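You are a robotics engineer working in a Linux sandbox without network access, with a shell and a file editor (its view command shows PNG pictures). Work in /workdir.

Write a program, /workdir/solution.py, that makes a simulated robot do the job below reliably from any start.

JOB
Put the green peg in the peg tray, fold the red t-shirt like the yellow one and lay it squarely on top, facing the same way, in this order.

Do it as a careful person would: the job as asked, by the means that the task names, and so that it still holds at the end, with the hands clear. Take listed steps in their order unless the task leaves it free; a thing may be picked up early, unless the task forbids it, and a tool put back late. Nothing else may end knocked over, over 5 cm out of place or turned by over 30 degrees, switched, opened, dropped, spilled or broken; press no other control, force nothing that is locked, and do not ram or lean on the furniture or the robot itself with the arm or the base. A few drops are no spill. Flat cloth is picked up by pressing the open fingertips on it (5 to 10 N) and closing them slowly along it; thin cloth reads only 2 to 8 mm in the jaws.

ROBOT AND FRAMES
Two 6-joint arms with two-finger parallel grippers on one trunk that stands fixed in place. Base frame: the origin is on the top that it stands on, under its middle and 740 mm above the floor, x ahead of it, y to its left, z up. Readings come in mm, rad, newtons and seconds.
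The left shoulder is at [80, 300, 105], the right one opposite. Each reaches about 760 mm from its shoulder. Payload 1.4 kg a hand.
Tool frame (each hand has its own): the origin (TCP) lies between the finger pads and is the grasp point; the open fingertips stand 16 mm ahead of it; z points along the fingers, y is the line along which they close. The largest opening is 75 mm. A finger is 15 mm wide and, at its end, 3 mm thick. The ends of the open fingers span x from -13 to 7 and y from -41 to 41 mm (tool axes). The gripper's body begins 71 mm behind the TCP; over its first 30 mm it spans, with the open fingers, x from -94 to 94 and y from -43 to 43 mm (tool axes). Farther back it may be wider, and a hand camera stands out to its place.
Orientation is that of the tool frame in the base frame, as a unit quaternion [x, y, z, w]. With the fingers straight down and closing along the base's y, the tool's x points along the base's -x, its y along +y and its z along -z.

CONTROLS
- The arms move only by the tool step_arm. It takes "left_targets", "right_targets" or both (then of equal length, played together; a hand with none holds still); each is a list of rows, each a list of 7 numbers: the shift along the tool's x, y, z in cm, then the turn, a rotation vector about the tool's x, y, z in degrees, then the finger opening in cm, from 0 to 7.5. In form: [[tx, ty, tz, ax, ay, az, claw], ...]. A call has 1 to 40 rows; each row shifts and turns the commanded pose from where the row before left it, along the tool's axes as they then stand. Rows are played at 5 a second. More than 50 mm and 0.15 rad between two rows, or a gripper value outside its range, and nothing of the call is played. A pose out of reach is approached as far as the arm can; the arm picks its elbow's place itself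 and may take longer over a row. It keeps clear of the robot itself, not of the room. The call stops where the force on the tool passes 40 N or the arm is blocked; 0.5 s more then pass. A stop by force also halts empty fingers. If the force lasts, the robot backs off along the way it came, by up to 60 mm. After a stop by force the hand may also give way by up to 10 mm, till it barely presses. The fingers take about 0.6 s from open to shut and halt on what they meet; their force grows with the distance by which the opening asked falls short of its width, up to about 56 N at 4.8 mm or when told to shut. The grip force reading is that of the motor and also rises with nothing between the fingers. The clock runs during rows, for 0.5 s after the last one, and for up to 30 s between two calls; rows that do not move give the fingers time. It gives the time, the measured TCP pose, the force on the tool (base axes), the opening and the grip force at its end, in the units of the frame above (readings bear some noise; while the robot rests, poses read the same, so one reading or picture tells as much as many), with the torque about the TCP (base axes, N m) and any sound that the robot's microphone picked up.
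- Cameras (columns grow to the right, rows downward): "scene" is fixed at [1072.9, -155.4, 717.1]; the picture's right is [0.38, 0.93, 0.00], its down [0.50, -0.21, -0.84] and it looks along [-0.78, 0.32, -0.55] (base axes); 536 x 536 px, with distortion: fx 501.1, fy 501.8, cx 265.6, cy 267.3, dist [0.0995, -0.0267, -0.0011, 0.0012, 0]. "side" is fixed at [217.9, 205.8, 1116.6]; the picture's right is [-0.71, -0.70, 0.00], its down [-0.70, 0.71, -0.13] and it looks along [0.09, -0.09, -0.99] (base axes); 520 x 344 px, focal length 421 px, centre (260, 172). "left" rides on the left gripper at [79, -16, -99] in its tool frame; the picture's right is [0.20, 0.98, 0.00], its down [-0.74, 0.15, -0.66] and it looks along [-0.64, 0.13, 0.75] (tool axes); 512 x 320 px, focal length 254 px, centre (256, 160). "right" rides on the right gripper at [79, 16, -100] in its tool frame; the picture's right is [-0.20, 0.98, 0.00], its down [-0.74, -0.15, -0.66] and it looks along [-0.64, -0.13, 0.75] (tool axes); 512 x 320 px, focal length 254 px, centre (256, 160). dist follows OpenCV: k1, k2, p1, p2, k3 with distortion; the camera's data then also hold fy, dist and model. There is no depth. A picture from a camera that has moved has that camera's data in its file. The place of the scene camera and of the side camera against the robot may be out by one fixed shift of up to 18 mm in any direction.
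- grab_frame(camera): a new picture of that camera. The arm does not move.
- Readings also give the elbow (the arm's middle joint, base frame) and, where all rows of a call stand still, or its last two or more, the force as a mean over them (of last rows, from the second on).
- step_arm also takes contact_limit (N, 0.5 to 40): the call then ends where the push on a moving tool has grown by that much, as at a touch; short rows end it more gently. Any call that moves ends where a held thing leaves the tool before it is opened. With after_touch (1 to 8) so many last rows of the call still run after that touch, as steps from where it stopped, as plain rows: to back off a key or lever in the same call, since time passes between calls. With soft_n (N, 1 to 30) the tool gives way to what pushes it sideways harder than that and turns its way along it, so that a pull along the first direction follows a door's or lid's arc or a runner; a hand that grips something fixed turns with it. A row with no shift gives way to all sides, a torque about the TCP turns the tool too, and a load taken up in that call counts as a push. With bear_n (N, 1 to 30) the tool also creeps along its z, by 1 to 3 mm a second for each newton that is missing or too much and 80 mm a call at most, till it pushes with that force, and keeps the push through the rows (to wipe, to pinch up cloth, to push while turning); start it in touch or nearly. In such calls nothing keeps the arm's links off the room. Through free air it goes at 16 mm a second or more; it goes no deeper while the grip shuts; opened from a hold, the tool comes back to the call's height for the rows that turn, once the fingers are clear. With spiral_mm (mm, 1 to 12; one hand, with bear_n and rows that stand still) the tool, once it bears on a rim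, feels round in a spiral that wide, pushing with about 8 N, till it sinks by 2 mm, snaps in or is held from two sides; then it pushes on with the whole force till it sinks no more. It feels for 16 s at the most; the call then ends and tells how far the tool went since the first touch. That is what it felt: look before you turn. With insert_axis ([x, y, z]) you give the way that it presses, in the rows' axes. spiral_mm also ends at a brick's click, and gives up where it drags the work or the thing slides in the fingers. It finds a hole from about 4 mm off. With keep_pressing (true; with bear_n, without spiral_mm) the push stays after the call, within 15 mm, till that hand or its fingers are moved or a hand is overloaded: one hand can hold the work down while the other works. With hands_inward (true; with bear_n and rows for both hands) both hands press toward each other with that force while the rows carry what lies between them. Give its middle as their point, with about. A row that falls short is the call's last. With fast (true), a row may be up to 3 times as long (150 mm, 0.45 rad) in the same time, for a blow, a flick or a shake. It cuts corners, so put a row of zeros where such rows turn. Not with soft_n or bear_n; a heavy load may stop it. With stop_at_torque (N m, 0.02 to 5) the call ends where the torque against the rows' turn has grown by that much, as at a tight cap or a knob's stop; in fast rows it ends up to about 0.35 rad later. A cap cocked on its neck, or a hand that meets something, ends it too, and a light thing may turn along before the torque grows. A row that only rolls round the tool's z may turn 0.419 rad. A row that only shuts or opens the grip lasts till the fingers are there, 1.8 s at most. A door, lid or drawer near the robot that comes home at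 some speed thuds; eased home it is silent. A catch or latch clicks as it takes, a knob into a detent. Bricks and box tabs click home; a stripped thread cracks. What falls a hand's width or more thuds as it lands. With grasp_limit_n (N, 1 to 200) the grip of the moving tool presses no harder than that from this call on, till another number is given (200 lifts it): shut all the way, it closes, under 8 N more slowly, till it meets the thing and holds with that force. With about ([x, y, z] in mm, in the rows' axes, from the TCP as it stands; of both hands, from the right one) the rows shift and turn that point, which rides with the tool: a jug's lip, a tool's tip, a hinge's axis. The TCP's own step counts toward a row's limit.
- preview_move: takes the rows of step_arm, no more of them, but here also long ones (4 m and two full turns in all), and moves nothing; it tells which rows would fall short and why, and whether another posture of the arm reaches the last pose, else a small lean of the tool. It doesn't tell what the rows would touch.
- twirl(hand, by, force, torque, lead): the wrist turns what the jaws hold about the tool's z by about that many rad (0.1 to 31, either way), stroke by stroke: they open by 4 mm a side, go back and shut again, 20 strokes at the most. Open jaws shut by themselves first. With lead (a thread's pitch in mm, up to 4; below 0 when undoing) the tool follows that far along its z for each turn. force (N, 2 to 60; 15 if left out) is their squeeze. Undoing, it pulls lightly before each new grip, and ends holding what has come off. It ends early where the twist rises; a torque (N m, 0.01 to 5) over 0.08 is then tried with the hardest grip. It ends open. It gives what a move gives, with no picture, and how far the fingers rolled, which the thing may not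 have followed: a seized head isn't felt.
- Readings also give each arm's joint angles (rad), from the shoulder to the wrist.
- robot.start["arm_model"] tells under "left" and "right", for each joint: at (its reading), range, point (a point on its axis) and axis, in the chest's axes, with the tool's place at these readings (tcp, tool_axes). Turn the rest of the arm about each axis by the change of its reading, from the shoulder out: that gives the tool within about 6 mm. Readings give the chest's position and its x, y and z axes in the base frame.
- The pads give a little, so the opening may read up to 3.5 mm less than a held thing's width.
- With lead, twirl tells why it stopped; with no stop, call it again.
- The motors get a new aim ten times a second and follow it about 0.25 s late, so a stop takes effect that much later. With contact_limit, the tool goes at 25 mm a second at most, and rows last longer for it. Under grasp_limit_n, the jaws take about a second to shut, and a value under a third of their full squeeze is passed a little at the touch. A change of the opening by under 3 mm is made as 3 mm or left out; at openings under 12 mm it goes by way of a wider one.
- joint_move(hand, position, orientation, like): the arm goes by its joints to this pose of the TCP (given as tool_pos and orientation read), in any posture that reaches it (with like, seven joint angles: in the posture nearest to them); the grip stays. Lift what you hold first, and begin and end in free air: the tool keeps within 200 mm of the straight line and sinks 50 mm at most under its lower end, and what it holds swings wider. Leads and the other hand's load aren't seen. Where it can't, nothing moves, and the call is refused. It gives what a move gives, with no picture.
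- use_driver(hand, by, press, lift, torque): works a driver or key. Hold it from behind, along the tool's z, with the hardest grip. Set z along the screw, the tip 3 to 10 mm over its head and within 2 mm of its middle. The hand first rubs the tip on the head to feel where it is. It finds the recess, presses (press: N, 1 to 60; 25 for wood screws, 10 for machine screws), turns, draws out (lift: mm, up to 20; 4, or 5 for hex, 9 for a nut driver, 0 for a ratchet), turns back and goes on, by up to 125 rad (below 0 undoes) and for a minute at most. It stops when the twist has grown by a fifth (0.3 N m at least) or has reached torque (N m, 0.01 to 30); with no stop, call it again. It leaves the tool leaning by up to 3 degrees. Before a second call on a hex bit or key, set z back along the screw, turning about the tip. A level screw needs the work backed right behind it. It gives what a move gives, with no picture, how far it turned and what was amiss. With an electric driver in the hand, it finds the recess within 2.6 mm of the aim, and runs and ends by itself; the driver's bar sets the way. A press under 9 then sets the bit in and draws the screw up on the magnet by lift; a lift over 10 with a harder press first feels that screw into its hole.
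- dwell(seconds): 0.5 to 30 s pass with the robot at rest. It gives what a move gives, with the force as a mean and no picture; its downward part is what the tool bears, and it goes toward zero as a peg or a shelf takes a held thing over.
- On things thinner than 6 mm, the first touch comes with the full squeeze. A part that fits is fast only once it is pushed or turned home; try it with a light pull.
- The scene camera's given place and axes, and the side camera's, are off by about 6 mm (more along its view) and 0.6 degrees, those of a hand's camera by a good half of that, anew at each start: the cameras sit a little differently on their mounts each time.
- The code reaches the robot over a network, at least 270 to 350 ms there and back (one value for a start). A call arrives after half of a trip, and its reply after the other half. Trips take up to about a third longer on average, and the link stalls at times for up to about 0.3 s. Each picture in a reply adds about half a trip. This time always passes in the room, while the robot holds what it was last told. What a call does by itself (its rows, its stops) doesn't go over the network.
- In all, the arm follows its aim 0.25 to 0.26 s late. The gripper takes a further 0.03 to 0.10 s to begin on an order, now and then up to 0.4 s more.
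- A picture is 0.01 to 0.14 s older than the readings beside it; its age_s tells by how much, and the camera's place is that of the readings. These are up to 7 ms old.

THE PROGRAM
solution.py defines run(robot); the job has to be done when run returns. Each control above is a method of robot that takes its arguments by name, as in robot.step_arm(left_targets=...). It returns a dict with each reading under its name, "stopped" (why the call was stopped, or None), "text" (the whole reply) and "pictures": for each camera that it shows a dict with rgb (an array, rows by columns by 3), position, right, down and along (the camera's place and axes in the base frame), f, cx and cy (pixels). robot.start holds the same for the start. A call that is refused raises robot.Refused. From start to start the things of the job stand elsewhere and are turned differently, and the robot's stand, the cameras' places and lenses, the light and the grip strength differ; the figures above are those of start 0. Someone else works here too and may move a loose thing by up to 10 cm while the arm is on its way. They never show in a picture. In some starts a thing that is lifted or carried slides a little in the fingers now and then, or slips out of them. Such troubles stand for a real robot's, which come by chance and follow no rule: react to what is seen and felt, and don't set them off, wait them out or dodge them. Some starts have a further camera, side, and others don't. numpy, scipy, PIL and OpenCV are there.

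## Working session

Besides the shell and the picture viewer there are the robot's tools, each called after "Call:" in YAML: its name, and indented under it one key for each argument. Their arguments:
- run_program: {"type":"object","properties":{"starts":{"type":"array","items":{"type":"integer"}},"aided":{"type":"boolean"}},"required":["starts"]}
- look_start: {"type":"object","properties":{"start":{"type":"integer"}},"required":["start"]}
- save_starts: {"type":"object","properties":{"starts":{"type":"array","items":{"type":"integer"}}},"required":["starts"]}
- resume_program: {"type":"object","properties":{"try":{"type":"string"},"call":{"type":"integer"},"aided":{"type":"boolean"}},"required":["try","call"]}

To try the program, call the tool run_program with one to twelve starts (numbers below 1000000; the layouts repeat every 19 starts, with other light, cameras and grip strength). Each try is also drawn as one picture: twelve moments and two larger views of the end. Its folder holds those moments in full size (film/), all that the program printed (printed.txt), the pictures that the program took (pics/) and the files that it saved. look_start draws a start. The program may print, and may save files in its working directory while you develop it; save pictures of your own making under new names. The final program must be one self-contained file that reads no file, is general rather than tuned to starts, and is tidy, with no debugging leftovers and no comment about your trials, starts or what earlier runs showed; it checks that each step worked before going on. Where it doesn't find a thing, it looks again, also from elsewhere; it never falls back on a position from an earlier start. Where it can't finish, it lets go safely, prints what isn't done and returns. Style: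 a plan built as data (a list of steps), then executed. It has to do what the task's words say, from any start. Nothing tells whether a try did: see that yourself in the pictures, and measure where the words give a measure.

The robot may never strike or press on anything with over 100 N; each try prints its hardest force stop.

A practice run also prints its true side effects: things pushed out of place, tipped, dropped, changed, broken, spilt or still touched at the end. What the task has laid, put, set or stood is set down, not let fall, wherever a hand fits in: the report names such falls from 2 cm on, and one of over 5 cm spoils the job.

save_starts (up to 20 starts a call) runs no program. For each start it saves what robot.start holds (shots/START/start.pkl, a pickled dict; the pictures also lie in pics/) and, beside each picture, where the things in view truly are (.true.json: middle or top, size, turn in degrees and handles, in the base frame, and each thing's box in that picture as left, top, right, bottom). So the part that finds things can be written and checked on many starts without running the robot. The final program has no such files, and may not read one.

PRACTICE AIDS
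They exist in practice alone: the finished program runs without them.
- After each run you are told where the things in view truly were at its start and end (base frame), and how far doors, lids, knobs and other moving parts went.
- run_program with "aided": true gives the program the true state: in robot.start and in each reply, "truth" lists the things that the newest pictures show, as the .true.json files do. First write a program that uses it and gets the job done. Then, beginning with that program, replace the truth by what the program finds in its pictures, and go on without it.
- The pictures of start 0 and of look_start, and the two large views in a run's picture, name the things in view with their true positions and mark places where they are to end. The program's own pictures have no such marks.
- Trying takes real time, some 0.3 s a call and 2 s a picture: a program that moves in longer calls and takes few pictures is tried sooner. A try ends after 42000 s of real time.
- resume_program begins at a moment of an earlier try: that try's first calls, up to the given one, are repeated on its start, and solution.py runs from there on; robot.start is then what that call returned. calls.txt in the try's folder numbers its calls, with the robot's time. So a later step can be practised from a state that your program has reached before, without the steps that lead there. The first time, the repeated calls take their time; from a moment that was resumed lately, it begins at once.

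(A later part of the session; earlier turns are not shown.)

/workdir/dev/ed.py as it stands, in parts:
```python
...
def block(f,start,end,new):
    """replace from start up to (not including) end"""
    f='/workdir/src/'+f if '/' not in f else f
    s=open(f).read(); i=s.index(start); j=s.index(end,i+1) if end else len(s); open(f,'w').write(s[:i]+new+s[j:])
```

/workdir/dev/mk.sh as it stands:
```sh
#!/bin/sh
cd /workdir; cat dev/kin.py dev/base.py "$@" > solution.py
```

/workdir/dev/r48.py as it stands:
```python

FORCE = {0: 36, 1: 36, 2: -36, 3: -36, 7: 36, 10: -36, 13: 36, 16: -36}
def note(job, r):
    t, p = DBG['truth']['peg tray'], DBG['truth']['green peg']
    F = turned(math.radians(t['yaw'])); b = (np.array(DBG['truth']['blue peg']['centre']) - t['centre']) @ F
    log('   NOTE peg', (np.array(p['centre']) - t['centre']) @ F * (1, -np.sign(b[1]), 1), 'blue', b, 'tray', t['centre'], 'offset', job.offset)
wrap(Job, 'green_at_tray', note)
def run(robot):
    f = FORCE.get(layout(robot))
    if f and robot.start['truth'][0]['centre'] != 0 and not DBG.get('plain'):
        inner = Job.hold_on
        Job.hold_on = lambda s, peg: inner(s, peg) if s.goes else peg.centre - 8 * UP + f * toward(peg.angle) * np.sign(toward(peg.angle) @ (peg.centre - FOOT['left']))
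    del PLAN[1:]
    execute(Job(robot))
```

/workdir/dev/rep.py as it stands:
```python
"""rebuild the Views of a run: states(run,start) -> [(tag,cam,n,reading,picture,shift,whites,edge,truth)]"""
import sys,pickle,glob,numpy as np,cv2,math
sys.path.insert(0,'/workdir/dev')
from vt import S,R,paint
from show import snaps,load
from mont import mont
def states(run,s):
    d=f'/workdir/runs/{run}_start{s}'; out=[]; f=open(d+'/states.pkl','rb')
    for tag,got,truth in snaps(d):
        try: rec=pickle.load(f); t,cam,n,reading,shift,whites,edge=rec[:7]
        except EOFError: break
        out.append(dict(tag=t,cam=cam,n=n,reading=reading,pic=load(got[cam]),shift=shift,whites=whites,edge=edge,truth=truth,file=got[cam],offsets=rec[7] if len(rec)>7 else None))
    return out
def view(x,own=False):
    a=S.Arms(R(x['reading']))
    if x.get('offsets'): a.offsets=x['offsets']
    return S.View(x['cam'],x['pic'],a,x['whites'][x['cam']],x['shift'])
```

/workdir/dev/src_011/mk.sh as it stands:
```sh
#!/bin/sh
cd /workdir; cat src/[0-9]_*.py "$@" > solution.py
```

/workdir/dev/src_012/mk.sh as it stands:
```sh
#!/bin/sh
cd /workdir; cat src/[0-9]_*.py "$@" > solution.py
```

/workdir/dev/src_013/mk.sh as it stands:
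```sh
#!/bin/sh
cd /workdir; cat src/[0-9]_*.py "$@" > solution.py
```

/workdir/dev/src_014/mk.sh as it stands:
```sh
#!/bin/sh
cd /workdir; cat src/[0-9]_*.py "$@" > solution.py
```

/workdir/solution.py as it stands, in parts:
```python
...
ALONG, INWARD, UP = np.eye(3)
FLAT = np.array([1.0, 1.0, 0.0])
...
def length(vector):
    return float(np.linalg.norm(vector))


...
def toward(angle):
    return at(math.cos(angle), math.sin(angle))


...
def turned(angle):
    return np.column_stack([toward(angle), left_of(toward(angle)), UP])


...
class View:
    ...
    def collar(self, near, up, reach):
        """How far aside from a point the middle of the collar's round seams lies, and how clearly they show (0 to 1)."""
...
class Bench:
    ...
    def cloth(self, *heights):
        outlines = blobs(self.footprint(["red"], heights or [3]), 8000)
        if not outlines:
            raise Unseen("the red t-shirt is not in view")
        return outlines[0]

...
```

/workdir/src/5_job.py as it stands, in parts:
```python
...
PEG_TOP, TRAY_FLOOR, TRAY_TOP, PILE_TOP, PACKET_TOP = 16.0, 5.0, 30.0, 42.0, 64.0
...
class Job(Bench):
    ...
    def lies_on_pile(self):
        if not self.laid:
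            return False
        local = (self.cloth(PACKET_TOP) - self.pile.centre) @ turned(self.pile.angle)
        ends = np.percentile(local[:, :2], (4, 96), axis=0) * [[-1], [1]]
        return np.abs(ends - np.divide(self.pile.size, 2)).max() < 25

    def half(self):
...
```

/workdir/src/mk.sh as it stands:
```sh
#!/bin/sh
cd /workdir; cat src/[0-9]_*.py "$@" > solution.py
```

View /workdir/dev/o0.png

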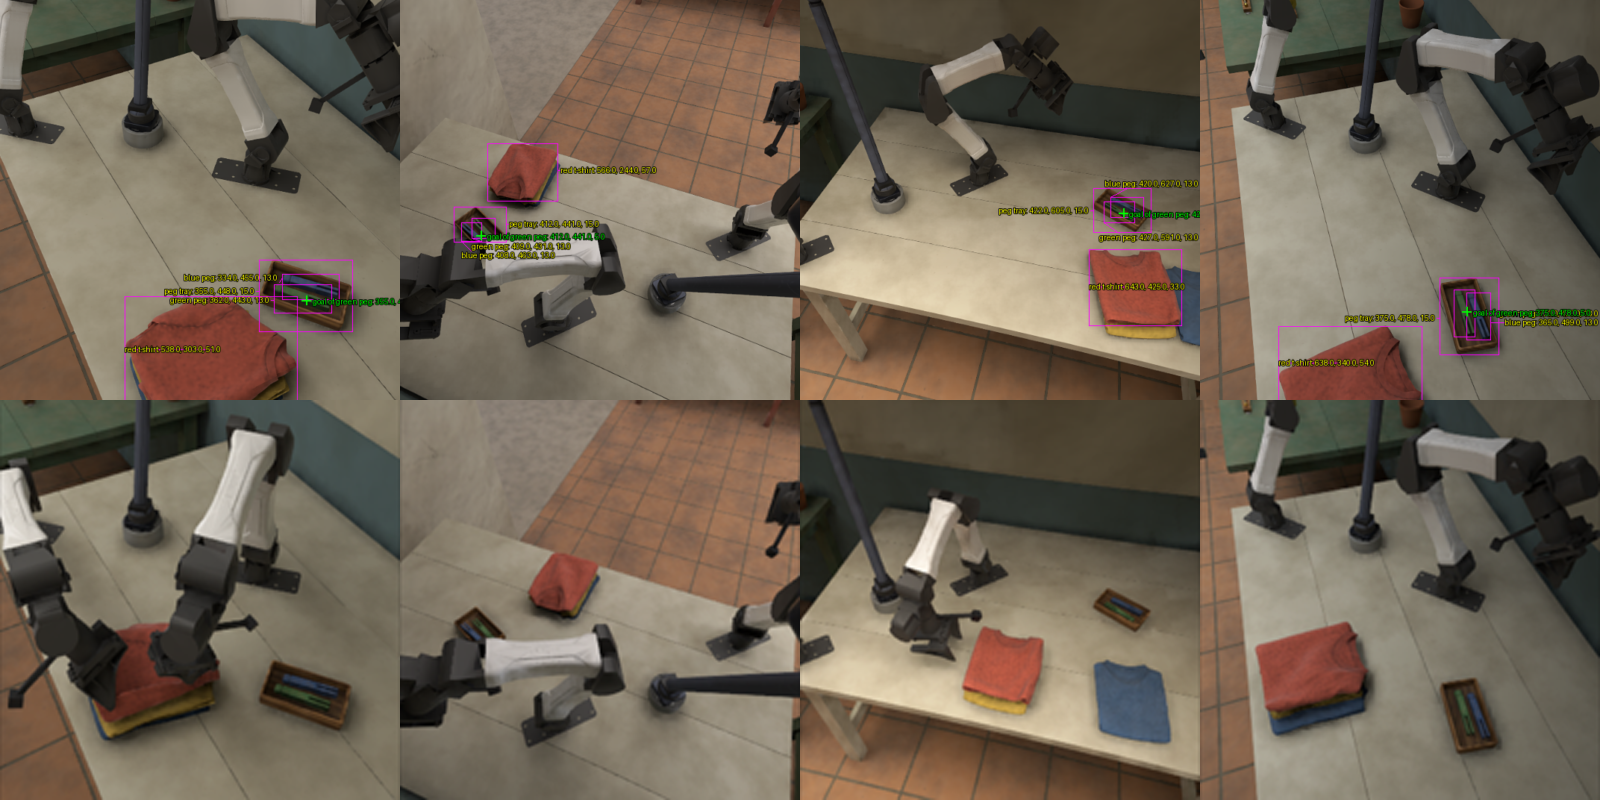

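```bash
cd /workdir; python3 - <<'EOF'
import sys; sys.path.insert(0,'dev')
from ed import *
block('5_job.py','    def lies_on_pile(','    def half(','''    def lies_on_pile(self):
        """Whether the t-shirt's edges lie at the pile's, and its collar, if it can be made out, in the middle."""
        if not self.laid:
            return False
        local, up = (self.cloth(PACKET_TOP) - self.pile.centre) @ turned(self.pile.angle), toward(self.pile.angle)
        ends = np.percentile(local[:, :2], (4, 96), axis=0) * [[-1], [1]]
        aside, clarity = self.views[0].collar(self.pile.centre * FLAT + (ends[1, 0] - 5) * up + PACKET_TOP * UP, up, 60)
        return np.abs(ends - np.divide(self.pile.size, 2)).max() < 25 and (length(aside) < 30 or clarity < 0.2)

''')
EOF
src/mk.sh src/dbg.py dev/r48.py; python3 -m py_compile solution.py; cat dev/fake2.py | head -70
```

```text
"""dry run: kinematic stand-in with drawn maps. python3 dev/fake2.py [-v] starts"""
import sys,pickle,json,glob,os,numpy as np,importlib.util,time,math,cv2
from scipy.spatial.transform import Rotation as Rot
sys.path.insert(0,'/workdir/dev')
from col import truth
def loadsol():
    spec=importlib.util.spec_from_file_location('sol','/workdir/solution.py'); S=importlib.util.module_from_spec(spec); spec.loader.exec_module(S); return S
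HALF=[(0,15),(60,-5),(148,35),(243,115),(190,198),(148,178),(148,413)]
def shirt(stage,job,f):
    if stage=='heap': return None
    e=job.edge
    def st(pts,o,deg):
        up=S.toward(math.radians(deg)); return [S.at(*o)-t*up+s*S.left_of(up) for s,t in pts]
    other=[(-s,t) for s,t in HALF[::-1]]
    d=f.d; b=f.b; deg=-15 if e>-350 else -8
    hb=S.at(b-15,e+335)+413*S.toward(math.radians(deg))-148*S.left_of(S.toward(math.radians(deg)))
    B=st([(225,140),(190,198),(148,178),(148,413)]+other[:-1],hb[:2]+S.at(0,min(305,-45-e)-312)[:2],deg)
    if stage=='open_heap': return [(65+d,-100),(370+d,-28),(372+d,-80),(345+d,-92),(470+d,-280),(300+d,-420),(150+d,-420),(80+d,-280),(0+d,-280)]
    if stage=='spread': return B
    if stage=='fold_in_half': return st([(0,15),(60,-5),(148,35),(190,20),(200,120),(148,178),(148,214),(-148,214),(-148,178),(-200,120),(-190,20),(-148,35),(-60,-5)],(300,job.middle[1]),0)
    return f.pile+S.corners_of((180,219))@S.turned(0.05)[:,:2].T
THICK=dict(left=3 if '-thin' in sys.argv else 5,right=3 if '-thin2' in sys.argv else 5)
class Fake:
    class Refused(Exception): pass
    def __init__(s,n):
        s.start=pickle.load(open(f'/workdir/shots/{n}/start.pkl','rb')); s.T=truth(n)
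        s.start['truth']=list(s.T.values()); s.r=dict(s.start); s.r['text']=''; s.warn={}
    def say(s,*a):
        key=(S.DBG['tag'],a[0],a[1])
        if key not in s.warn: s.warn[key]=1; S.log('WARN',S.DBG['tag'],*a)
    def step_arm(s,**k):
        r=dict(s.r); P={}
        for h in S.HANDS:
            if h+'_targets' in k:
                p=np.array(r[h+'_tool_pos']);R=Rot.from_quat(r[h+'_orientation']).as_matrix(); rows=k[h+'_targets']; assert 0<len(rows)<=40; P[h]=[]
                for row in rows:
                    m=3 if k.get('fast') else 1
                    assert np.linalg.norm(row[:3])<=5*m and np.radians(np.linalg.norm(row[3:6]))<=0.15*m and 0<=row[6]<=7.5,row
                    p=p+R@np.array(row[:3])*10; R=R@Rot.from_rotvec(np.radians(row[3:6])).as_matrix()
                    A=S.TO_TABLE@R; tip=S.TO_TABLE@p+A@S.TIP; q=S.joints_for(h,tip,A); P[h].append(q); t,_,b=S.chain(h,q); b=b[0]
                    if min((q-S.LOW).min(),(S.HIGH-q).min())<0.012 or S.length(t[0]-tip)>1: s.say('LIMIT',h,tip,np.degrees(q))
                    c=(np.linalg.norm(np.cross(b,S.POLE),axis=1)-S.RADII).min()
                    if c<52: s.say('POLE',h,tip,round(c))
                    if S.length((tip-S.FOOT[h])[:2])<195 and tip[2]<200: s.say('OWN',h,tip)
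                r[h+'_tool_pos']=p.tolist(); r[h+'_orientation']=Rot.from_matrix(R).as_quat().tolist(); r[h+'_opening']=max(16 if S.DBG['tag']=='put_peg' else THICK[h],row[6]*10)
        for h in S.HANDS:
            if h not in P:
                A=S.TO_TABLE@Rot.from_quat(r[h+'_orientation']).as_matrix(); P[h]=[S.joints_for(h,S.TO_TABLE@r[h+'_tool_pos']+A@S.TIP,A)]*len(rows)
        a,b=(S.chain(h,np.array(P[h]))[2] for h in S.HANDS); G=np.linalg.norm(a[:,:,None]-b[:,None],axis=3)-S.RADII[:,None]-S.RADII; c=G.min(); i=np.unravel_index(G.argmin(),G.shape)
        if c<24: s.say('CLOSE',S.DBG['n'],round(c),'row,ballL,ballR',[int(x) for x in i],'of',len(rows),[S.chain(h,P[h][i[0]])[0][0] for h in S.HANDS])
        r['clock']+=0.85+0.2*len(rows); s.r=r; return r
    def grab_frame(s,camera): return s.start
    def dwell(s,seconds): return s.r
def patch(f):
    def draw(pts):
        m=np.full(S.GRID_SHAPE,-1,np.float32); cv2.fillPoly(m,[S.cell_of(np.array([S.at(*p[:2]) for p in pts]))],1); return m
    def rect(n):
        t=f.T[n]; return S.TO_TABLE@t['centre']+S.corners_of(t['size'][:2])@S.turned(math.radians(t['yaw']-45))[:,:2].T
    f.stage='heap'
    def mp(job,colours,height,views=None):
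        c=colours[0]
        if c=='red':
            pts=shirt(f.stage,job,f)
            if pts is None:
                t=f.T['red t-shirt']; oc=np.array(t['own_corners']); A=S.unit((S.TO_TABLE@(oc[3]-oc[2]))*S.FLAT)
                pts=[S.TO_TABLE@t['centre']+a*A+b*S.left_of(A) for a,b in [(-154,35),(-90,-60),(-20,-110),(50,-50),(117,0),(112,30),(0,90),(-100,75)]]
        elif c=='blue': pts=[(0,0),(1,0),(1,1)]
        elif c=='yellow' and hasattr(f,'pile'): pts=f.pile+S.corners_of((176,216))@S.turned(0.05)[:,:2].T
        elif c=='green' and hasattr(f,'peg'): pts=f.peg
        else: pts=rect({'green':'green peg','brown':'peg tray','yellow':'folded yellow t-shirt'}[c])
```

Call:
run_program:
  starts: [0,1,2,3,7,10,13,16]
  aided: true

```text
start 0: the program ran to its end; ended at 49 s after 21 calls; force stops 0; side effects: none; picture: runs/056_start0/film.png
truly, at the start (base frame, mm): green peg middle [252.0, -82.0, 8.0], turned 65.0 degrees; peg tray top [421.0, 533.0, 5.0], turned 42.0 degrees; red t-shirt middle [318.0, 105.0, 26.0], its own corners (two of the hem, then the upper outer ends) [[306.0, 119.0, 1.0], [310.0, 52.0, 1.0], [313.0, 10.0, 5.0], [293.0, 200.0, 1.0]], the middle of its top edge [266.0, 2.0, 1.0], 24% lying open; folded yellow t-shirt middle [606.0, 292.0, 31.0], turned 46.0 degrees; folded blue t-shirt middle [605.0, 289.0, 10.0], turned 43.0 degrees; peg tray middle [421.0, 533.0, 15.0], turned 42.0 degrees; blue peg middle [410.0, 552.0, 13.0], turned 45.0 degrees
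truly, at the end (base frame, mm): green peg middle [430.0, 519.0, 13.0], turned -138.0 degrees; peg tray top [421.0, 531.0, 5.0], turned 41.0 degrees; red t-shirt middle [318.0, 105.0, 26.0], its own corners (two of the hem, then the upper outer ends) [[306.0, 119.0, 1.0], [310.0, 52.0, 1.0], [313.0, 10.0, 5.0], [293.0, 200.0, 1.0]], the middle of its top edge [266.0, 2.0, 1.0], 24% lying open; blue peg middle [410.0, 550.0, 13.0], turned 44.0 degrees; peg tray middle [421.0, 531.0, 15.0], turned 41.0 degrees
Done.

start 1: the program ran to its end; ended at 50 s after 20 calls; force stops 0; side effects: none; picture: runs/056_start1/film.png
truly, at the start (base frame, mm): green peg middle [206.0, -194.0, 8.0], turned 13.0 degrees; peg tray top [354.0, 400.0, 5.0], turned 45.0 degrees; red t-shirt middle [334.0, 126.0, 26.0], its own corners (two of the hem, then the upper outer ends) [[331.0, 145.0, 1.0], [298.0, 87.0, 1.0], [278.0, 50.0, 5.0], [365.0, 220.0, 1.0]], the middle of its top edge [235.0, 68.0, 1.0], 24% lying open; peg tray middle [354.0, 400.0, 15.0], turned 45.0 degrees; blue peg middle [342.0, 420.0, 13.0], turned 48.0 degrees; folded yellow t-shirt middle [573.0, 264.0, 31.0], turned 41.0 degrees; folded blue t-shirt middle [575.0, 263.0, 10.0], turned 38.0 degrees
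truly, at the end (base frame, mm): green peg middle [355.0, 390.0, 13.0], turned -134.0 degrees; peg tray top [354.0, 400.0, 5.0], turned 45.0 degrees; red t-shirt middle [334.0, 126.0, 26.0], its own corners (two of the hem, then the upper outer ends) [[331.0, 145.0, 1.0], [298.0, 87.0, 1.0], [278.0, 50.0, 5.0], [365.0, 220.0, 1.0]], the middle of its top edge [235.0, 68.0, 1.0], 24% lying open; blue peg middle [342.0, 420.0, 13.0], turned 48.0 degrees; peg tray middle [354.0, 400.0, 15.0], turned 45.0 degrees
Done.

start 2: the program ran to its end; ended at 51 s after 20 calls; force stops 0; side effects: none; picture: runs/056_start2/film.png
truly, at the start (base frame, mm): green peg middle [263.0, -172.0, 8.0], turned -179.0 degrees; peg tray top [401.0, 439.0, 5.0], turned 61.0 degrees; red t-shirt middle [369.0, 138.0, 26.0], its own corners (two of the hem, then the upper outer ends) [[369.0, 157.0, 1.0], [328.0, 104.0, 1.0], [302.0, 70.0, 5.0], [414.0, 226.0, 1.0]], the middle of its top edge [262.0, 95.0, 1.0], 24% lying open; peg tray middle [401.0, 439.0, 15.0], turned 61.0 degrees; blue peg middle [384.0, 454.0, 13.0], turned 64.0 degrees; folded yellow t-shirt middle [663.0, 351.0, 31.0], turned 50.0 degrees; folded blue t-shirt middle [658.0, 347.0, 10.0], turned 47.0 degrees
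truly, at the end (base frame, mm): green peg middle [409.0, 431.0, 13.0], turned 61.0 degrees; peg tray top [401.0, 439.0, 5.0], turned 61.0 degrees; red t-shirt middle [369.0, 138.0, 26.0], its own corners (two of the hem, then the upper outer ends) [[369.0, 157.0, 1.0], [328.0, 104.0, 1.0], [302.0, 70.0, 5.0], [414.0, 226.0, 1.0]], the middle of its top edge [262.0, 95.0, 1.0], 24% lying open; blue peg middle [384.0, 454.0, 13.0], turned 64.0 degrees; peg tray middle [401.0, 439.0, 15.0], turned 61.0 degrees
Done.

start 3: the program ran to its end; ended at 45 s after 21 calls; force stops 0; side effects: none; picture: runs/056_start3/film.png
truly, at the start (base frame, mm): green peg middle [315.0, -24.0, 8.0], turned 12.0 degrees; peg tray top [390.0, 568.0, 5.0], turned 9.0 degrees; red t-shirt middle [294.0, 173.0, 26.0], its own corners (two of the hem, then the upper outer ends) [[281.0, 187.0, 1.0], [284.0, 121.0, 1.0], [287.0, 78.0, 5.0], [270.0, 269.0, 1.0]], the middle of its top edge [241.0, 71.0, 1.0], 24% lying open; peg tray middle [390.0, 568.0, 15.0], turned 9.0 degrees; folded yellow t-shirt middle [660.0, 421.0, 31.0], turned 41.0 degrees; folded blue t-shirt middle [661.0, 420.0, 10.0], turned 39.0 degrees; blue peg middle [391.0, 590.0, 13.0], turned 12.0 degrees
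truly, at the end (base frame, mm): green peg middle [382.0, 561.0, 13.0], turned 11.0 degrees; peg tray top [390.0, 568.0, 5.0], turned 9.0 degrees; red t-shirt middle [294.0, 173.0, 26.0], its own corners (two of the hem, then the upper outer ends) [[281.0, 187.0, 1.0], [284.0, 121.0, 1.0], [287.0, 78.0, 5.0], [270.0, 269.0, 1.0]], the middle of its top edge [241.0, 71.0, 1.0], 24% lying open; blue peg middle [391.0, 590.0, 13.0], turned 12.0 degrees; peg tray middle [390.0, 568.0, 15.0], turned 9.0 degrees
Done.

start 7: the program ran to its end; ended at 45 s after 21 calls; force stops 0; side effects: none; picture: runs/056_start7/film.png
truly, at the start (base frame, mm): green peg middle [225.0, 153.0, 8.0], turned -87.0 degrees; peg tray top [386.0, 538.0, 5.0], turned 30.0 degrees; red t-shirt middle [406.0, 141.0, 26.0], its own corners (two of the hem, then the upper outer ends) [[400.0, 159.0, 1.0], [377.0, 96.0, 1.0], [363.0, 56.0, 5.0], [420.0, 239.0, 1.0]], the middle of its top edge [317.0, 67.0, 1.0], 24% lying open; peg tray middle [386.0, 538.0, 15.0], turned 30.0 degrees; blue peg middle [379.0, 560.0, 13.0], turned 33.0 degrees; folded yellow t-shirt middle [691.0, 381.0, 31.0], turned 52.0 degrees; folded blue t-shirt middle [685.0, 376.0, 10.0], turned 50.0 degrees
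truly, at the end (base frame, mm): green peg middle [380.0, 519.0, 13.0], turned 30.0 degrees; peg tray top [386.0, 538.0, 5.0], turned 30.0 degrees; red t-shirt middle [406.0, 141.0, 26.0], its own corners (two of the hem, then the upper outer ends) [[400.0, 159.0, 1.0], [377.0, 96.0, 1.0], [363.0, 56.0, 5.0], [420.0, 239.0, 1.0]], the middle of its top edge [317.0, 67.0, 1.0], 24% lying open; blue peg middle [379.0, 560.0, 13.0], turned 33.0 degrees; peg tray middle [386.0, 538.0, 15.0], turned 30.0 degrees
Done.

start 10: the program ran to its end; ended at 76 s after 35 calls; force stops 0; side effects: none; picture: runs/056_start10/film.png
truly, at the start (base frame, mm): green peg middle [196.0, -209.0, 8.0], turned 64.0 degrees; peg tray top [485.0, 513.0, 5.0], turned 62.0 degrees; red t-shirt middle [347.0, 131.0, 26.0], its own corners (two of the hem, then the upper outer ends) [[336.0, 147.0, 1.0], [332.0, 80.0, 1.0], [330.0, 38.0, 5.0], [334.0, 229.0, 1.0]], the middle of its top edge [283.0, 36.0, 1.0], 24% lying open; folded yellow t-shirt middle [562.0, 252.0, 31.0], turned 49.0 degrees; folded blue t-shirt middle [558.0, 249.0, 10.0], turned 47.0 degrees; peg tray middle [485.0, 513.0, 15.0], turned 62.0 degrees; blue peg middle [468.0, 528.0, 13.0], turned 65.0 degrees
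truly, at the end (base frame, mm): green peg middle [493.0, 498.0, 13.0], turned -118.0 degrees; peg tray top [486.0, 513.0, 5.0], turned 63.0 degrees; red t-shirt middle [347.0, 131.0, 26.0], its own corners (two of the hem, then the upper outer ends) [[336.0, 147.0, 1.0], [332.0, 80.0, 1.0], [330.0, 38.0, 5.0], [334.0, 229.0, 1.0]], the middle of its top edge [283.0, 36.0, 1.0], 24% lying open; blue peg middle [469.0, 528.0, 13.0], turned 66.0 degrees; peg tray middle [486.0, 513.0, 15.0], turned 63.0 degrees
Done.

start 13: the program ran to its end; ended at 44 s after 20 calls; force stops 0; side effects: none; picture: runs/056_start13/film.png
truly, at the start (base frame, mm): green peg middle [273.0, -64.0, 8.0], turned 25.0 degrees; peg tray top [355.0, 448.0, 5.0], turned 84.0 degrees; red t-shirt middle [330.0, 196.0, 26.0], its own corners (two of the hem, then the upper outer ends) [[318.0, 211.0, 1.0], [320.0, 144.0, 1.0], [323.0, 102.0, 5.0], [306.0, 292.0, 1.0]], the middle of its top edge [276.0, 95.0, 1.0], 24% lying open; folded yellow t-shirt middle [559.0, 319.0, 31.0], turned 43.0 degrees; peg tray middle [355.0, 448.0, 15.0], turned 84.0 degrees; folded blue t-shirt middle [559.0, 318.0, 10.0], turned 41.0 degrees; blue peg middle [334.0, 455.0, 13.0], turned 87.0 degrees
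truly, at the end (base frame, mm): green peg middle [364.0, 442.0, 13.0], turned 84.0 degrees; peg tray top [355.0, 448.0, 5.0], turned 84.0 degrees; red t-shirt middle [330.0, 196.0, 26.0], its own corners (two of the hem, then the upper outer ends) [[318.0, 211.0, 1.0], [320.0, 144.0, 1.0], [323.0, 102.0, 5.0], [306.0, 292.0, 1.0]], the middle of its top edge [276.0, 95.0, 1.0], 24% lying open; blue peg middle [334.0, 455.0, 13.0], turned 87.0 degrees; peg tray middle [355.0, 448.0, 15.0], turned 84.0 degrees
Done.

start 16: the program ran to its end; ended at 49 s after 21 calls; force stops 0; side effects: none; picture: runs/056_start16/film.png
truly, at the start (base frame, mm): green peg middle [233.0, -151.0, 8.0], turned -134.0 degrees; peg tray top [401.0, 396.0, 5.0], turned 48.0 degrees; red t-shirt middle [354.0, 79.0, 26.0], its own corners (two of the hem, then the upper outer ends) [[345.0, 96.0, 1.0], [333.0, 30.0, 1.0], [326.0, -12.0, 5.0], [353.0, 178.0, 1.0]], the middle of its top edge [279.0, -8.0, 1.0], 24% lying open; peg tray middle [401.0, 396.0, 15.0], turned 48.0 degrees; blue peg middle [388.0, 415.0, 13.0], turned 51.0 degrees; folded yellow t-shirt middle [578.0, 270.0, 31.0], turned 44.0 degrees; folded blue t-shirt middle [578.0, 267.0, 10.0], turned 42.0 degrees
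truly, at the end (base frame, mm): green peg middle [403.0, 385.0, 13.0], turned 48.0 degrees; peg tray top [401.0, 396.0, 5.0], turned 48.0 degrees; red t-shirt middle [354.0, 79.0, 26.0], its own corners (two of the hem, then the upper outer ends) [[345.0, 96.0, 1.0], [333.0, 30.0, 1.0], [326.0, -12.0, 5.0], [353.0, 178.0, 1.0]], the middle of its top edge [279.0, -8.0, 1.0], 24% lying open; blue peg middle [388.0, 415.0, 13.0], turned 51.0 degrees; peg tray middle [401.0, 396.0, 15.0], turned 48.0 degrees
Done.
```

```bash
cd /workdir; sed -n 70,120p dev/fake2.py; src/mk.sh src/dbg.py dev/r21.py; timeout 550 python3 dev/fake2.py $(seq 0 18) | grep "WARN\|SETB\|SHORT\|Not done\|Error\|Done" | cut -c1-200
```

```text
        else: pts=rect({'green':'green peg','brown':'peg tray','yellow':'folded yellow t-shirt'}[c])
        return np.where(S.GRID[...,1]<job.edge,np.float32(-1),draw(pts))
    S.Bench.map=mp
    def drawn(job,r,goal,*a): f.pile=goal*S.FLAT
    def pushed(job,r): f.pile=job.home.centre*S.FLAT
    def released(job,r,*a):
        f.stage=S.DBG['tag']
        if f.stage=='open_heap': f.d=np.clip(job.room()-280,200,230)-215; f.b=np.clip(job.room()-420,100,130)
    def pegged(job,r): f.peg=job.tray.centre+S.corners_of((100,16))@S.turned(job.tray.angle)[:,:2].T
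    S.wrap(S.Job,'draw_pile',drawn); S.wrap(S.Job,'push_pile',pushed); S.wrap(S.Bench,'release',released); S.wrap(S.Job,'take_peg',pegged)
    S.Bench.blindness=lambda job,c: c=='scene'
    vm=S.View.map
    S.View.map=lambda v,c,h: draw(f.pile[:2]+S.corners_of((186,226))) if c==['yellow','blue'] else vm(v,c,h)
    S.View.collar=lambda v,near,up,reach:(0*near,0.5)
    S.View.front_edge=lambda v: -332. if (S.TO_TABLE@f.T['folded yellow t-shirt']['centre'])[1]>-190 else -382.
if __name__=='__main__':
    os.makedirs('/tmp/fk',exist_ok=True); os.chdir('/tmp/fk')
    for n in [int(a) for a in sys.argv[1:] if a.isdigit()]:
        for x in glob.glob('*'): os.remove(x)
        S=loadsol(); t=time.time(); f=Fake(n); patch(f); S.run(f); print('start',n,'cpu',round(time.time()-t,1),'clock',round(f.r['clock'],1))
        print(''.join(l[:200].rstrip()+'\n' for l in open('log.txt') if '-v' in sys.argv or not l.startswith(('     ','   truth','   box','   again','   miss','   pinch','[','==','VAR'))),end='')
Done.
Done.
Done.
Done.
Done.
Done.
Done.
Done.
Done.
Done.
Done.
Done.
Done.
Done.
Done.
Done.
Done.
Done.
WARN open_heap OWN right [  22.2 -287.7  122.3]
Done.
```

```bash
cd /workdir; src/mk.sh src/run.py; python3 -m py_compile solution.py; awk 'length>132' solution.py | wc -l; python3 -m pyflakes solution.py 2>/dev/null; cp solution.py dev/solution_057.py; rm -rf dev/src_057; cp -r src dev/src_057; df -h /workdir | tail -1
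```

```text
0
/dev/vda        252G  3.2G   79G   4% /
```

Call:
run_program:
  starts: [587,588,589,590,591,592,593,594,595,596,597,598]

```text
start 587: the program ran to its end; ended at 281 s after 128 calls; force stops 0; side effects: none; picture: runs/057_start587/film.png
truly, at the start (base frame, mm): green peg middle [59.0, -107.0, 8.0], turned -159.0 degrees; peg tray top [349.0, 372.0, 5.0], turned 13.0 degrees; red t-shirt middle [205.0, -17.0, 26.0], its own corners (two of the hem, then the upper outer ends) [[191.0, -5.0, 1.0], [202.0, -70.0, 1.0], [210.0, -112.0, 5.0], [169.0, 75.0, 1.0]], the middle of its top edge [164.0, -125.0, 1.0], 24% lying open; peg tray middle [349.0, 372.0, 15.0], turned 13.0 degrees; blue peg middle [349.0, 394.0, 13.0], turned 16.0 degrees; folded yellow t-shirt middle [477.0, 170.0, 31.0], turned 39.0 degrees; folded blue t-shirt middle [479.0, 170.0, 10.0], turned 36.0 degrees
truly, at the end (base frame, mm): green peg middle [346.0, 364.0, 13.0], turned 15.0 degrees; peg tray top [349.0, 372.0, 5.0], turned 13.0 degrees; red t-shirt middle [464.0, 137.0, 53.0], its own corners (two of the hem, then the upper outer ends) [[414.0, 194.0, 43.0], [422.0, 217.0, 43.0], [444.0, 132.0, 50.0], [470.0, 196.0, 42.0]], the middle of its top edge [375.0, 221.0, 43.0], 28% lying open; blue peg middle [349.0, 394.0, 13.0], turned 16.0 degrees; peg tray middle [349.0, 372.0, 15.0], turned 13.0 degrees
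Done.

start 588: the program ran to its end; ended at 232 s after 92 calls; force stops 0; side effects: none; picture: runs/057_start588/film.png
truly, at the start (base frame, mm): green peg middle [191.0, 6.0, 8.0], turned -164.0 degrees; peg tray top [427.0, 518.0, 5.0], turned 10.0 degrees; red t-shirt middle [399.0, 123.0, 26.0], its own corners (two of the hem, then the upper outer ends) [[398.0, 142.0, 1.0], [359.0, 88.0, 1.0], [335.0, 54.0, 5.0], [439.0, 211.0, 1.0]], the middle of its top edge [294.0, 77.0, 1.0], 24% lying open; folded yellow t-shirt middle [565.0, 259.0, 31.0], turned 47.0 degrees; folded blue t-shirt middle [564.0, 255.0, 10.0], turned 45.0 degrees; peg tray middle [427.0, 518.0, 15.0], turned 10.0 degrees; blue peg middle [428.0, 541.0, 13.0], turned 13.0 degrees
truly, at the end (base frame, mm): green peg middle [425.0, 505.0, 13.0], turned -172.0 degrees; peg tray top [427.0, 518.0, 5.0], turned 10.0 degrees; red t-shirt middle [289.0, 61.0, 11.0], its own corners (two of the hem, then the upper outer ends) [[200.0, 44.0, 28.0], [132.0, -6.0, 18.0], [381.0, -161.0, 7.0], [272.0, 265.0, 25.0]], the middle of its top edge [375.0, 44.0, 7.0], 51% lying open; blue peg middle [428.0, 541.0, 13.0], turned 13.0 degrees; peg tray middle [427.0, 518.0, 15.0], turned 10.0 degrees
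Not done: spread the t-shirt face up (it did not come out right).
Not done: fold it in half (an earlier step failed).
Not done: bring the pile within reach of both hands (an earlier step failed).
Not done: fold its sides and lay it squarely on the pile (an earlier step failed).

start 589: the program ran to its end; ended at 276 s after 115 calls; force stops 0; side effects: none; picture: runs/057_start589/film.png
truly, at the start (base frame, mm): green peg middle [252.0, -82.0, 8.0], turned 65.0 degrees; peg tray top [421.0, 533.0, 5.0], turned 42.0 degrees; red t-shirt middle [318.0, 105.0, 26.0], its own corners (two of the hem, then the upper outer ends) [[306.0, 119.0, 1.0], [310.0, 52.0, 1.0], [313.0, 10.0, 5.0], [293.0, 200.0, 1.0]], the middle of its top edge [266.0, 2.0, 1.0], 24% lying open; folded yellow t-shirt middle [606.0, 292.0, 31.0], turned 46.0 degrees; folded blue t-shirt middle [605.0, 289.0, 10.0], turned 43.0 degrees; peg tray middle [421.0, 533.0, 15.0], turned 42.0 degrees; blue peg middle [410.0, 552.0, 13.0], turned 45.0 degrees
truly, at the end (base frame, mm): green peg middle [433.0, 518.0, 13.0], turned -139.0 degrees; peg tray top [422.0, 532.0, 5.0], turned 41.0 degrees; red t-shirt middle [612.0, 280.0, 53.0], its own corners (two of the hem, then the upper outer ends) [[526.0, 324.0, 43.0], [549.0, 348.0, 43.0], [583.0, 254.0, 51.0], [606.0, 330.0, 43.0]], the middle of its top edge [526.0, 358.0, 43.0], 28% lying open; blue peg middle [411.0, 552.0, 13.0], turned 44.0 degrees; peg tray middle [422.0, 532.0, 15.0], turned 41.0 degrees
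Done.

start 590: the program ran to its end; ended at 250 s after 110 calls; force stops 0; side effects: none; picture: runs/057_start590/film.png
truly, at the start (base frame, mm): green peg middle [206.0, -194.0, 8.0], turned 13.0 degrees; peg tray top [354.0, 400.0, 5.0], turned 45.0 degrees; red t-shirt middle [334.0, 126.0, 26.0], its own corners (two of the hem, then the upper outer ends) [[331.0, 145.0, 1.0], [298.0, 87.0, 1.0], [278.0, 50.0, 5.0], [365.0, 220.0, 1.0]], the middle of its top edge [235.0, 68.0, 1.0], 24% lying open; peg tray middle [354.0, 400.0, 15.0], turned 45.0 degrees; blue peg middle [342.0, 420.0, 13.0], turned 48.0 degrees; folded yellow t-shirt middle [573.0, 264.0, 31.0], turned 41.0 degrees; folded blue t-shirt middle [575.0, 263.0, 10.0], turned 38.0 degrees
truly, at the end (base frame, mm): green peg middle [360.0, 388.0, 13.0], turned 45.0 degrees; peg tray top [354.0, 400.0, 5.0], turned 45.0 degrees; red t-shirt middle [562.0, 260.0, 53.0], its own corners (two of the hem, then the upper outer ends) [[496.0, 326.0, 43.0], [514.0, 340.0, 43.0], [536.0, 238.0, 53.0], [561.0, 313.0, 42.0]], the middle of its top edge [481.0, 339.0, 49.0], 28% lying open; blue peg middle [342.0, 420.0, 13.0], turned 48.0 degrees; peg tray middle [354.0, 400.0, 15.0], turned 45.0 degrees
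Done.

start 591: the program ran to its end; ended at 296 s after 127 calls; force stops 0; side effects: none; picture: runs/057_start591/film.png
truly, at the start (base frame, mm): green peg middle [263.0, -172.0, 8.0], turned -179.0 degrees; peg tray top [401.0, 439.0, 5.0], turned 61.0 degrees; red t-shirt middle [369.0, 138.0, 26.0], its own corners (two of the hem, then the upper outer ends) [[369.0, 157.0, 1.0], [328.0, 104.0, 1.0], [302.0, 70.0, 5.0], [414.0, 226.0, 1.0]], the middle of its top edge [262.0, 95.0, 1.0], 24% lying open; peg tray middle [401.0, 439.0, 15.0], turned 61.0 degrees; blue peg middle [384.0, 454.0, 13.0], turned 64.0 degrees; folded yellow t-shirt middle [663.0, 351.0, 31.0], turned 50.0 degrees; folded blue t-shirt middle [658.0, 347.0, 10.0], turned 47.0 degrees
truly, at the end (base frame, mm): green peg middle [414.0, 433.0, 13.0], turned 63.0 degrees; peg tray top [401.0, 439.0, 5.0], turned 61.0 degrees; red t-shirt middle [658.0, 352.0, 55.0], its own corners (two of the hem, then the upper outer ends) [[607.0, 426.0, 45.0], [628.0, 430.0, 43.0], [640.0, 348.0, 50.0], [669.0, 423.0, 43.0]], the middle of its top edge [573.0, 423.0, 44.0], 27% lying open; blue peg middle [384.0, 454.0, 13.0], turned 64.0 degrees; peg tray middle [401.0, 439.0, 15.0], turned 61.0 degrees
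Done.

start 592: the program ran to its end; ended at 287 s after 131 calls; force stops 0; side effects: none; picture: runs/057_start592/film.png
truly, at the start (base frame, mm): green peg middle [315.0, -24.0, 8.0], turned 12.0 degrees; peg tray top [390.0, 568.0, 5.0], turned 9.0 degrees; red t-shirt middle [294.0, 173.0, 26.0], its own corners (two of the hem, then the upper outer ends) [[281.0, 187.0, 1.0], [284.0, 121.0, 1.0], [287.0, 78.0, 5.0], [270.0, 269.0, 1.0]], the middle of its top edge [241.0, 71.0, 1.0], 24% lying open; peg tray middle [390.0, 568.0, 15.0], turned 9.0 degrees; folded yellow t-shirt middle [660.0, 421.0, 31.0], turned 41.0 degrees; folded blue t-shirt middle [661.0, 420.0, 10.0], turned 39.0 degrees; blue peg middle [391.0, 590.0, 13.0], turned 12.0 degrees
truly, at the end (base frame, mm): green peg middle [385.0, 565.0, 13.0], turned 3.0 degrees; peg tray top [390.0, 568.0, 5.0], turned 9.0 degrees; red t-shirt middle [651.0, 417.0, 53.0], its own corners (two of the hem, then the upper outer ends) [[583.0, 460.0, 43.0], [574.0, 507.0, 43.0], [600.0, 398.0, 53.0], [660.0, 463.0, 42.0]], the middle of its top edge [558.0, 473.0, 48.0], 28% lying open; blue peg middle [391.0, 592.0, 13.0], turned 11.0 degrees; peg tray middle [390.0, 568.0, 15.0], turned 9.0 degrees
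Done.

start 593: the program ran to its end; ended at 261 s after 116 calls; force stops 0; side effects: none; picture: runs/057_start593/film.png
truly, at the start (base frame, mm): green peg middle [235.0, -58.0, 8.0], turned 9.0 degrees; peg tray top [349.0, 503.0, 5.0], turned 50.0 degrees; red t-shirt middle [322.0, 81.0, 26.0], its own corners (two of the hem, then the upper outer ends) [[316.0, 99.0, 1.0], [296.0, 35.0, 1.0], [283.0, -5.0, 5.0], [333.0, 179.0, 1.0]], the middle of its top edge [237.0, 4.0, 1.0], 24% lying open; peg tray middle [349.0, 503.0, 15.0], turned 50.0 degrees; folded yellow t-shirt middle [615.0, 364.0, 31.0], turned 46.0 degrees; folded blue t-shirt middle [614.0, 361.0, 10.0], turned 43.0 degrees; blue peg middle [336.0, 521.0, 13.0], turned 53.0 degrees
truly, at the end (base frame, mm): green peg middle [355.0, 495.0, 13.0], turned 49.0 degrees; peg tray top [349.0, 503.0, 5.0], turned 50.0 degrees; red t-shirt middle [617.0, 355.0, 53.0], its own corners (two of the hem, then the upper outer ends) [[573.0, 421.0, 48.0], [580.0, 449.0, 43.0], [593.0, 339.0, 51.0], [595.0, 412.0, 43.0]], the middle of its top edge [533.0, 430.0, 44.0], 28% lying open; blue peg middle [336.0, 521.0, 13.0], turned 53.0 degrees; peg tray middle [349.0, 503.0, 15.0], turned 50.0 degrees
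Done.

start 594: the program ran to its end; ended at 262 s after 110 calls; force stops 0; side effects: none; picture: runs/057_start594/film.png
truly, at the start (base frame, mm): green peg middle [181.0, -95.0, 8.0], turned 174.0 degrees; peg tray top [321.0, 423.0, 5.0], turned 76.0 degrees; red t-shirt middle [230.0, 71.0, 26.0], its own corners (two of the hem, then the upper outer ends) [[219.0, 87.0, 1.0], [213.0, 20.0, 1.0], [210.0, -22.0, 5.0], [219.0, 169.0, 1.0]], the middle of its top edge [163.0, -23.0, 1.0], 24% lying open; folded yellow t-shirt middle [541.0, 309.0, 31.0], turned 52.0 degrees; folded blue t-shirt middle [536.0, 304.0, 10.0], turned 50.0 degrees; peg tray middle [321.0, 423.0, 15.0], turned 76.0 degrees; blue peg middle [301.0, 433.0, 13.0], turned 79.0 degrees
truly, at the end (base frame, mm): green peg middle [337.0, 416.0, 13.0], turned -105.0 degrees; peg tray top [322.0, 423.0, 5.0], turned 76.0 degrees; red t-shirt middle [535.0, 277.0, 56.0], its own corners (two of the hem, then the upper outer ends) [[481.0, 331.0, 43.0], [481.0, 340.0, 44.0], [483.0, 279.0, 56.0], [548.0, 319.0, 42.0]], the middle of its top edge [445.0, 359.0, 43.0], 27% lying open; blue peg middle [302.0, 433.0, 13.0], turned 79.0 degrees; peg tray middle [322.0, 423.0, 15.0], turned 76.0 degrees
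Done.

start 595: the program ran to its end; ended at 295 s after 131 calls; force stops 0; side effects: none; picture: runs/057_start595/film.png
truly, at the start (base frame, mm): green peg middle [191.0, -144.0, 8.0], turned 41.0 degrees; peg tray top [422.0, 605.0, 5.0], turned 17.0 degrees; red t-shirt middle [394.0, 234.0, 26.0], its own corners (two of the hem, then the upper outer ends) [[389.0, 253.0, 1.0], [361.0, 192.0, 1.0], [344.0, 153.0, 5.0], [416.0, 331.0, 1.0]], the middle of its top edge [300.0, 168.0, 1.0], 24% lying open; folded yellow t-shirt middle [658.0, 424.0, 31.0], turned 53.0 degrees; folded blue t-shirt middle [652.0, 419.0, 10.0], turned 50.0 degrees; peg tray middle [422.0, 605.0, 15.0], turned 17.0 degrees; blue peg middle [420.0, 627.0, 13.0], turned 20.0 degrees
truly, at the end (base frame, mm): green peg middle [424.0, 596.0, 13.0], turned -166.0 degrees; peg tray top [422.0, 605.0, 5.0], turned 17.0 degrees; red t-shirt middle [656.0, 429.0, 54.0], its own corners (two of the hem, then the upper outer ends) [[587.0, 467.0, 43.0], [591.0, 501.0, 43.0], [603.0, 422.0, 53.0], [662.0, 466.0, 43.0]], the middle of its top edge [559.0, 482.0, 43.0], 28% lying open; blue peg middle [420.0, 627.0, 13.0], turned 20.0 degrees; peg tray middle [422.0, 605.0, 15.0], turned 17.0 degrees
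Done.

start 596: the program ran to its end; ended at 286 s after 131 calls; force stops 0; side effects: none; picture: runs/057_start596/film.png
truly, at the start (base frame, mm): green peg middle [225.0, 153.0, 8.0], turned -87.0 degrees; peg tray top [386.0, 538.0, 5.0], turned 30.0 degrees; red t-shirt middle [406.0, 141.0, 26.0], its own corners (two of the hem, then the upper outer ends) [[400.0, 159.0, 1.0], [377.0, 96.0, 1.0], [363.0, 56.0, 5.0], [420.0, 239.0, 1.0]], the middle of its top edge [317.0, 67.0, 1.0], 24% lying open; peg tray middle [386.0, 538.0, 15.0], turned 30.0 degrees; blue peg middle [379.0, 560.0, 13.0], turned 33.0 degrees; folded yellow t-shirt middle [691.0, 381.0, 31.0], turned 52.0 degrees; folded blue t-shirt middle [685.0, 376.0, 10.0], turned 50.0 degrees
truly, at the end (base frame, mm): green peg middle [387.0, 525.0, 13.0], turned 30.0 degrees; peg tray top [386.0, 538.0, 5.0], turned 30.0 degrees; red t-shirt middle [685.0, 368.0, 52.0], its own corners (two of the hem, then the upper outer ends) [[601.0, 413.0, 43.0], [621.0, 456.0, 43.0], [659.0, 362.0, 50.0], [686.0, 415.0, 43.0]], the middle of its top edge [602.0, 439.0, 51.0], 28% lying open; blue peg middle [379.0, 560.0, 13.0], turned 33.0 degrees; peg tray middle [386.0, 538.0, 15.0], turned 30.0 degrees
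Done.

start 597: the program ran to its end; ended at 281 s after 131 calls; force stops 0; side effects: none; picture: runs/057_start597/film.png
truly, at the start (base frame, mm): green peg middle [117.0, 15.0, 8.0], turned 165.0 degrees; peg tray top [410.0, 508.0, 5.0], turned 29.0 degrees; red t-shirt middle [405.0, 144.0, 26.0], its own corners (two of the hem, then the upper outer ends) [[401.0, 162.0, 1.0], [372.0, 102.0, 1.0], [355.0, 63.0, 5.0], [429.0, 240.0, 1.0]], the middle of its top edge [310.0, 79.0, 1.0], 24% lying open; peg tray middle [410.0, 508.0, 15.0], turned 29.0 degrees; blue peg middle [404.0, 530.0, 13.0], turned 32.0 degrees; folded yellow t-shirt middle [672.0, 448.0, 31.0], turned 46.0 degrees; folded blue t-shirt middle [671.0, 445.0, 10.0], turned 43.0 degrees
truly, at the end (base frame, mm): green peg middle [414.0, 496.0, 13.0], turned -150.0 degrees; peg tray top [410.0, 508.0, 5.0], turned 29.0 degrees; red t-shirt middle [660.0, 459.0, 53.0], its own corners (two of the hem, then the upper outer ends) [[568.0, 492.0, 43.0], [595.0, 528.0, 43.0], [637.0, 444.0, 54.0], [657.0, 507.0, 43.0]], the middle of its top edge [559.0, 509.0, 49.0], 29% lying open; blue peg middle [404.0, 530.0, 13.0], turned 32.0 degrees; peg tray middle [410.0, 508.0, 15.0], turned 29.0 degrees
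Done.

start 598: the program ran to its end; ended at 284 s after 126 calls; force stops 0; side effects: none; picture: runs/057_start598/film.png
truly, at the start (base frame, mm): green peg middle [317.0, -69.0, 8.0], turned -4.0 degrees; peg tray top [485.0, 485.0, 5.0], turned 32.0 degrees; red t-shirt middle [353.0, 203.0, 26.0], its own corners (two of the hem, then the upper outer ends) [[342.0, 218.0, 1.0], [336.0, 152.0, 1.0], [334.0, 110.0, 5.0], [341.0, 301.0, 1.0]], the middle of its top edge [287.0, 109.0, 1.0], 24% lying open; peg tray middle [485.0, 485.0, 15.0], turned 32.0 degrees; blue peg middle [477.0, 506.0, 13.0], turned 35.0 degrees; folded yellow t-shirt middle [676.0, 366.0, 31.0], turned 45.0 degrees; folded blue t-shirt middle [675.0, 363.0, 10.0], turned 43.0 degrees
truly, at the end (base frame, mm): green peg middle [488.0, 479.0, 13.0], turned 37.0 degrees; peg tray top [485.0, 485.0, 5.0], turned 32.0 degrees; red t-shirt middle [679.0, 362.0, 54.0], its own corners (two of the hem, then the upper outer ends) [[619.0, 414.0, 46.0], [638.0, 425.0, 45.0], [653.0, 361.0, 51.0], [682.0, 424.0, 43.0]], the middle of its top edge [580.0, 426.0, 47.0], 27% lying open; blue peg middle [477.0, 506.0, 13.0], turned 35.0 degrees; peg tray middle [485.0, 485.0, 15.0], turned 32.0 degrees
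Done.
```

```bash
cd /workdir; python3 dev/fin2.py 057 587 589 590 591 592 593 594 595 596 597 598
```

```text
 587 side  pics 59 edges L R B T (+ = outside the yellow 176x216):   +0   +8   +4   +8  extremes   +2  +11   +5  +13  size 189 234 collar  +0   +0 0.35 yaw 93
 589 side  pics 45 edges L R B T (+ = outside the yellow 176x216):   +5   +8   +0   +3  extremes   +6  +12   +2   +9  size 195 228 collar  +4   -0 0.40 yaw 92
 590 side  pics 43 edges L R B T (+ = outside the yellow 176x216):   +7   +5   -9   +6  extremes   +9   +8   -1  +14  size 193 229 collar  +4   +0 0.77 yaw 87
 591 side  pics 51 edges L R B T (+ = outside the yellow 176x216):   +2   +6   +2   +9  extremes   +6   +7  +15  +20  size 189 251 collar  +2   -0 0.84 yaw 95
 592 side  pics 53 edges L R B T (+ = outside the yellow 176x216):   +6   +6   +1   -1  extremes   +9  +11   +3   +5  size 197 224 collar  +6   +0 0.19 yaw 95
 593 side  pics 47 edges L R B T (+ = outside the yellow 176x216):  -10  +10   +2  +10  extremes   +0  +20  +14  +17  size 196 247 collar +22   -0 0.57 yaw 93
 594 side  pics 43 edges L R B T (+ = outside the yellow 176x216):   +4   +4   +6   +4  extremes   +6   +6   +7  +11  size 187 235 collar  -8   +0 0.64 yaw 91
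 595 side  pics 53 edges L R B T (+ = outside the yellow 176x216):   +3  +12   +7   -1  extremes   +5  +16  +11   +5  size 198 232 collar +10   -0 0.32 yaw 98
 596 side  pics 53 edges L R B T (+ = outside the yellow 176x216):  +16   -2   -1   +4  extremes  +18   +0   +3  +10  size 194 230 collar  -2   +0 0.75 yaw 103
 597 side  pics 55 edges L R B T (+ = outside the yellow 176x216):   -4  +16   -3   +2  extremes   -0  +19   +4   +9  size 195 229 collar  +0   +0 0.41 yaw 96
 598 side  pics 51 edges L R B T (+ = outside the yellow 176x216):   -2   +2   +2   +7  extremes   -1   +5   +4  +14  size 180 234 collar  -4   -0 0.37 yaw 94
```

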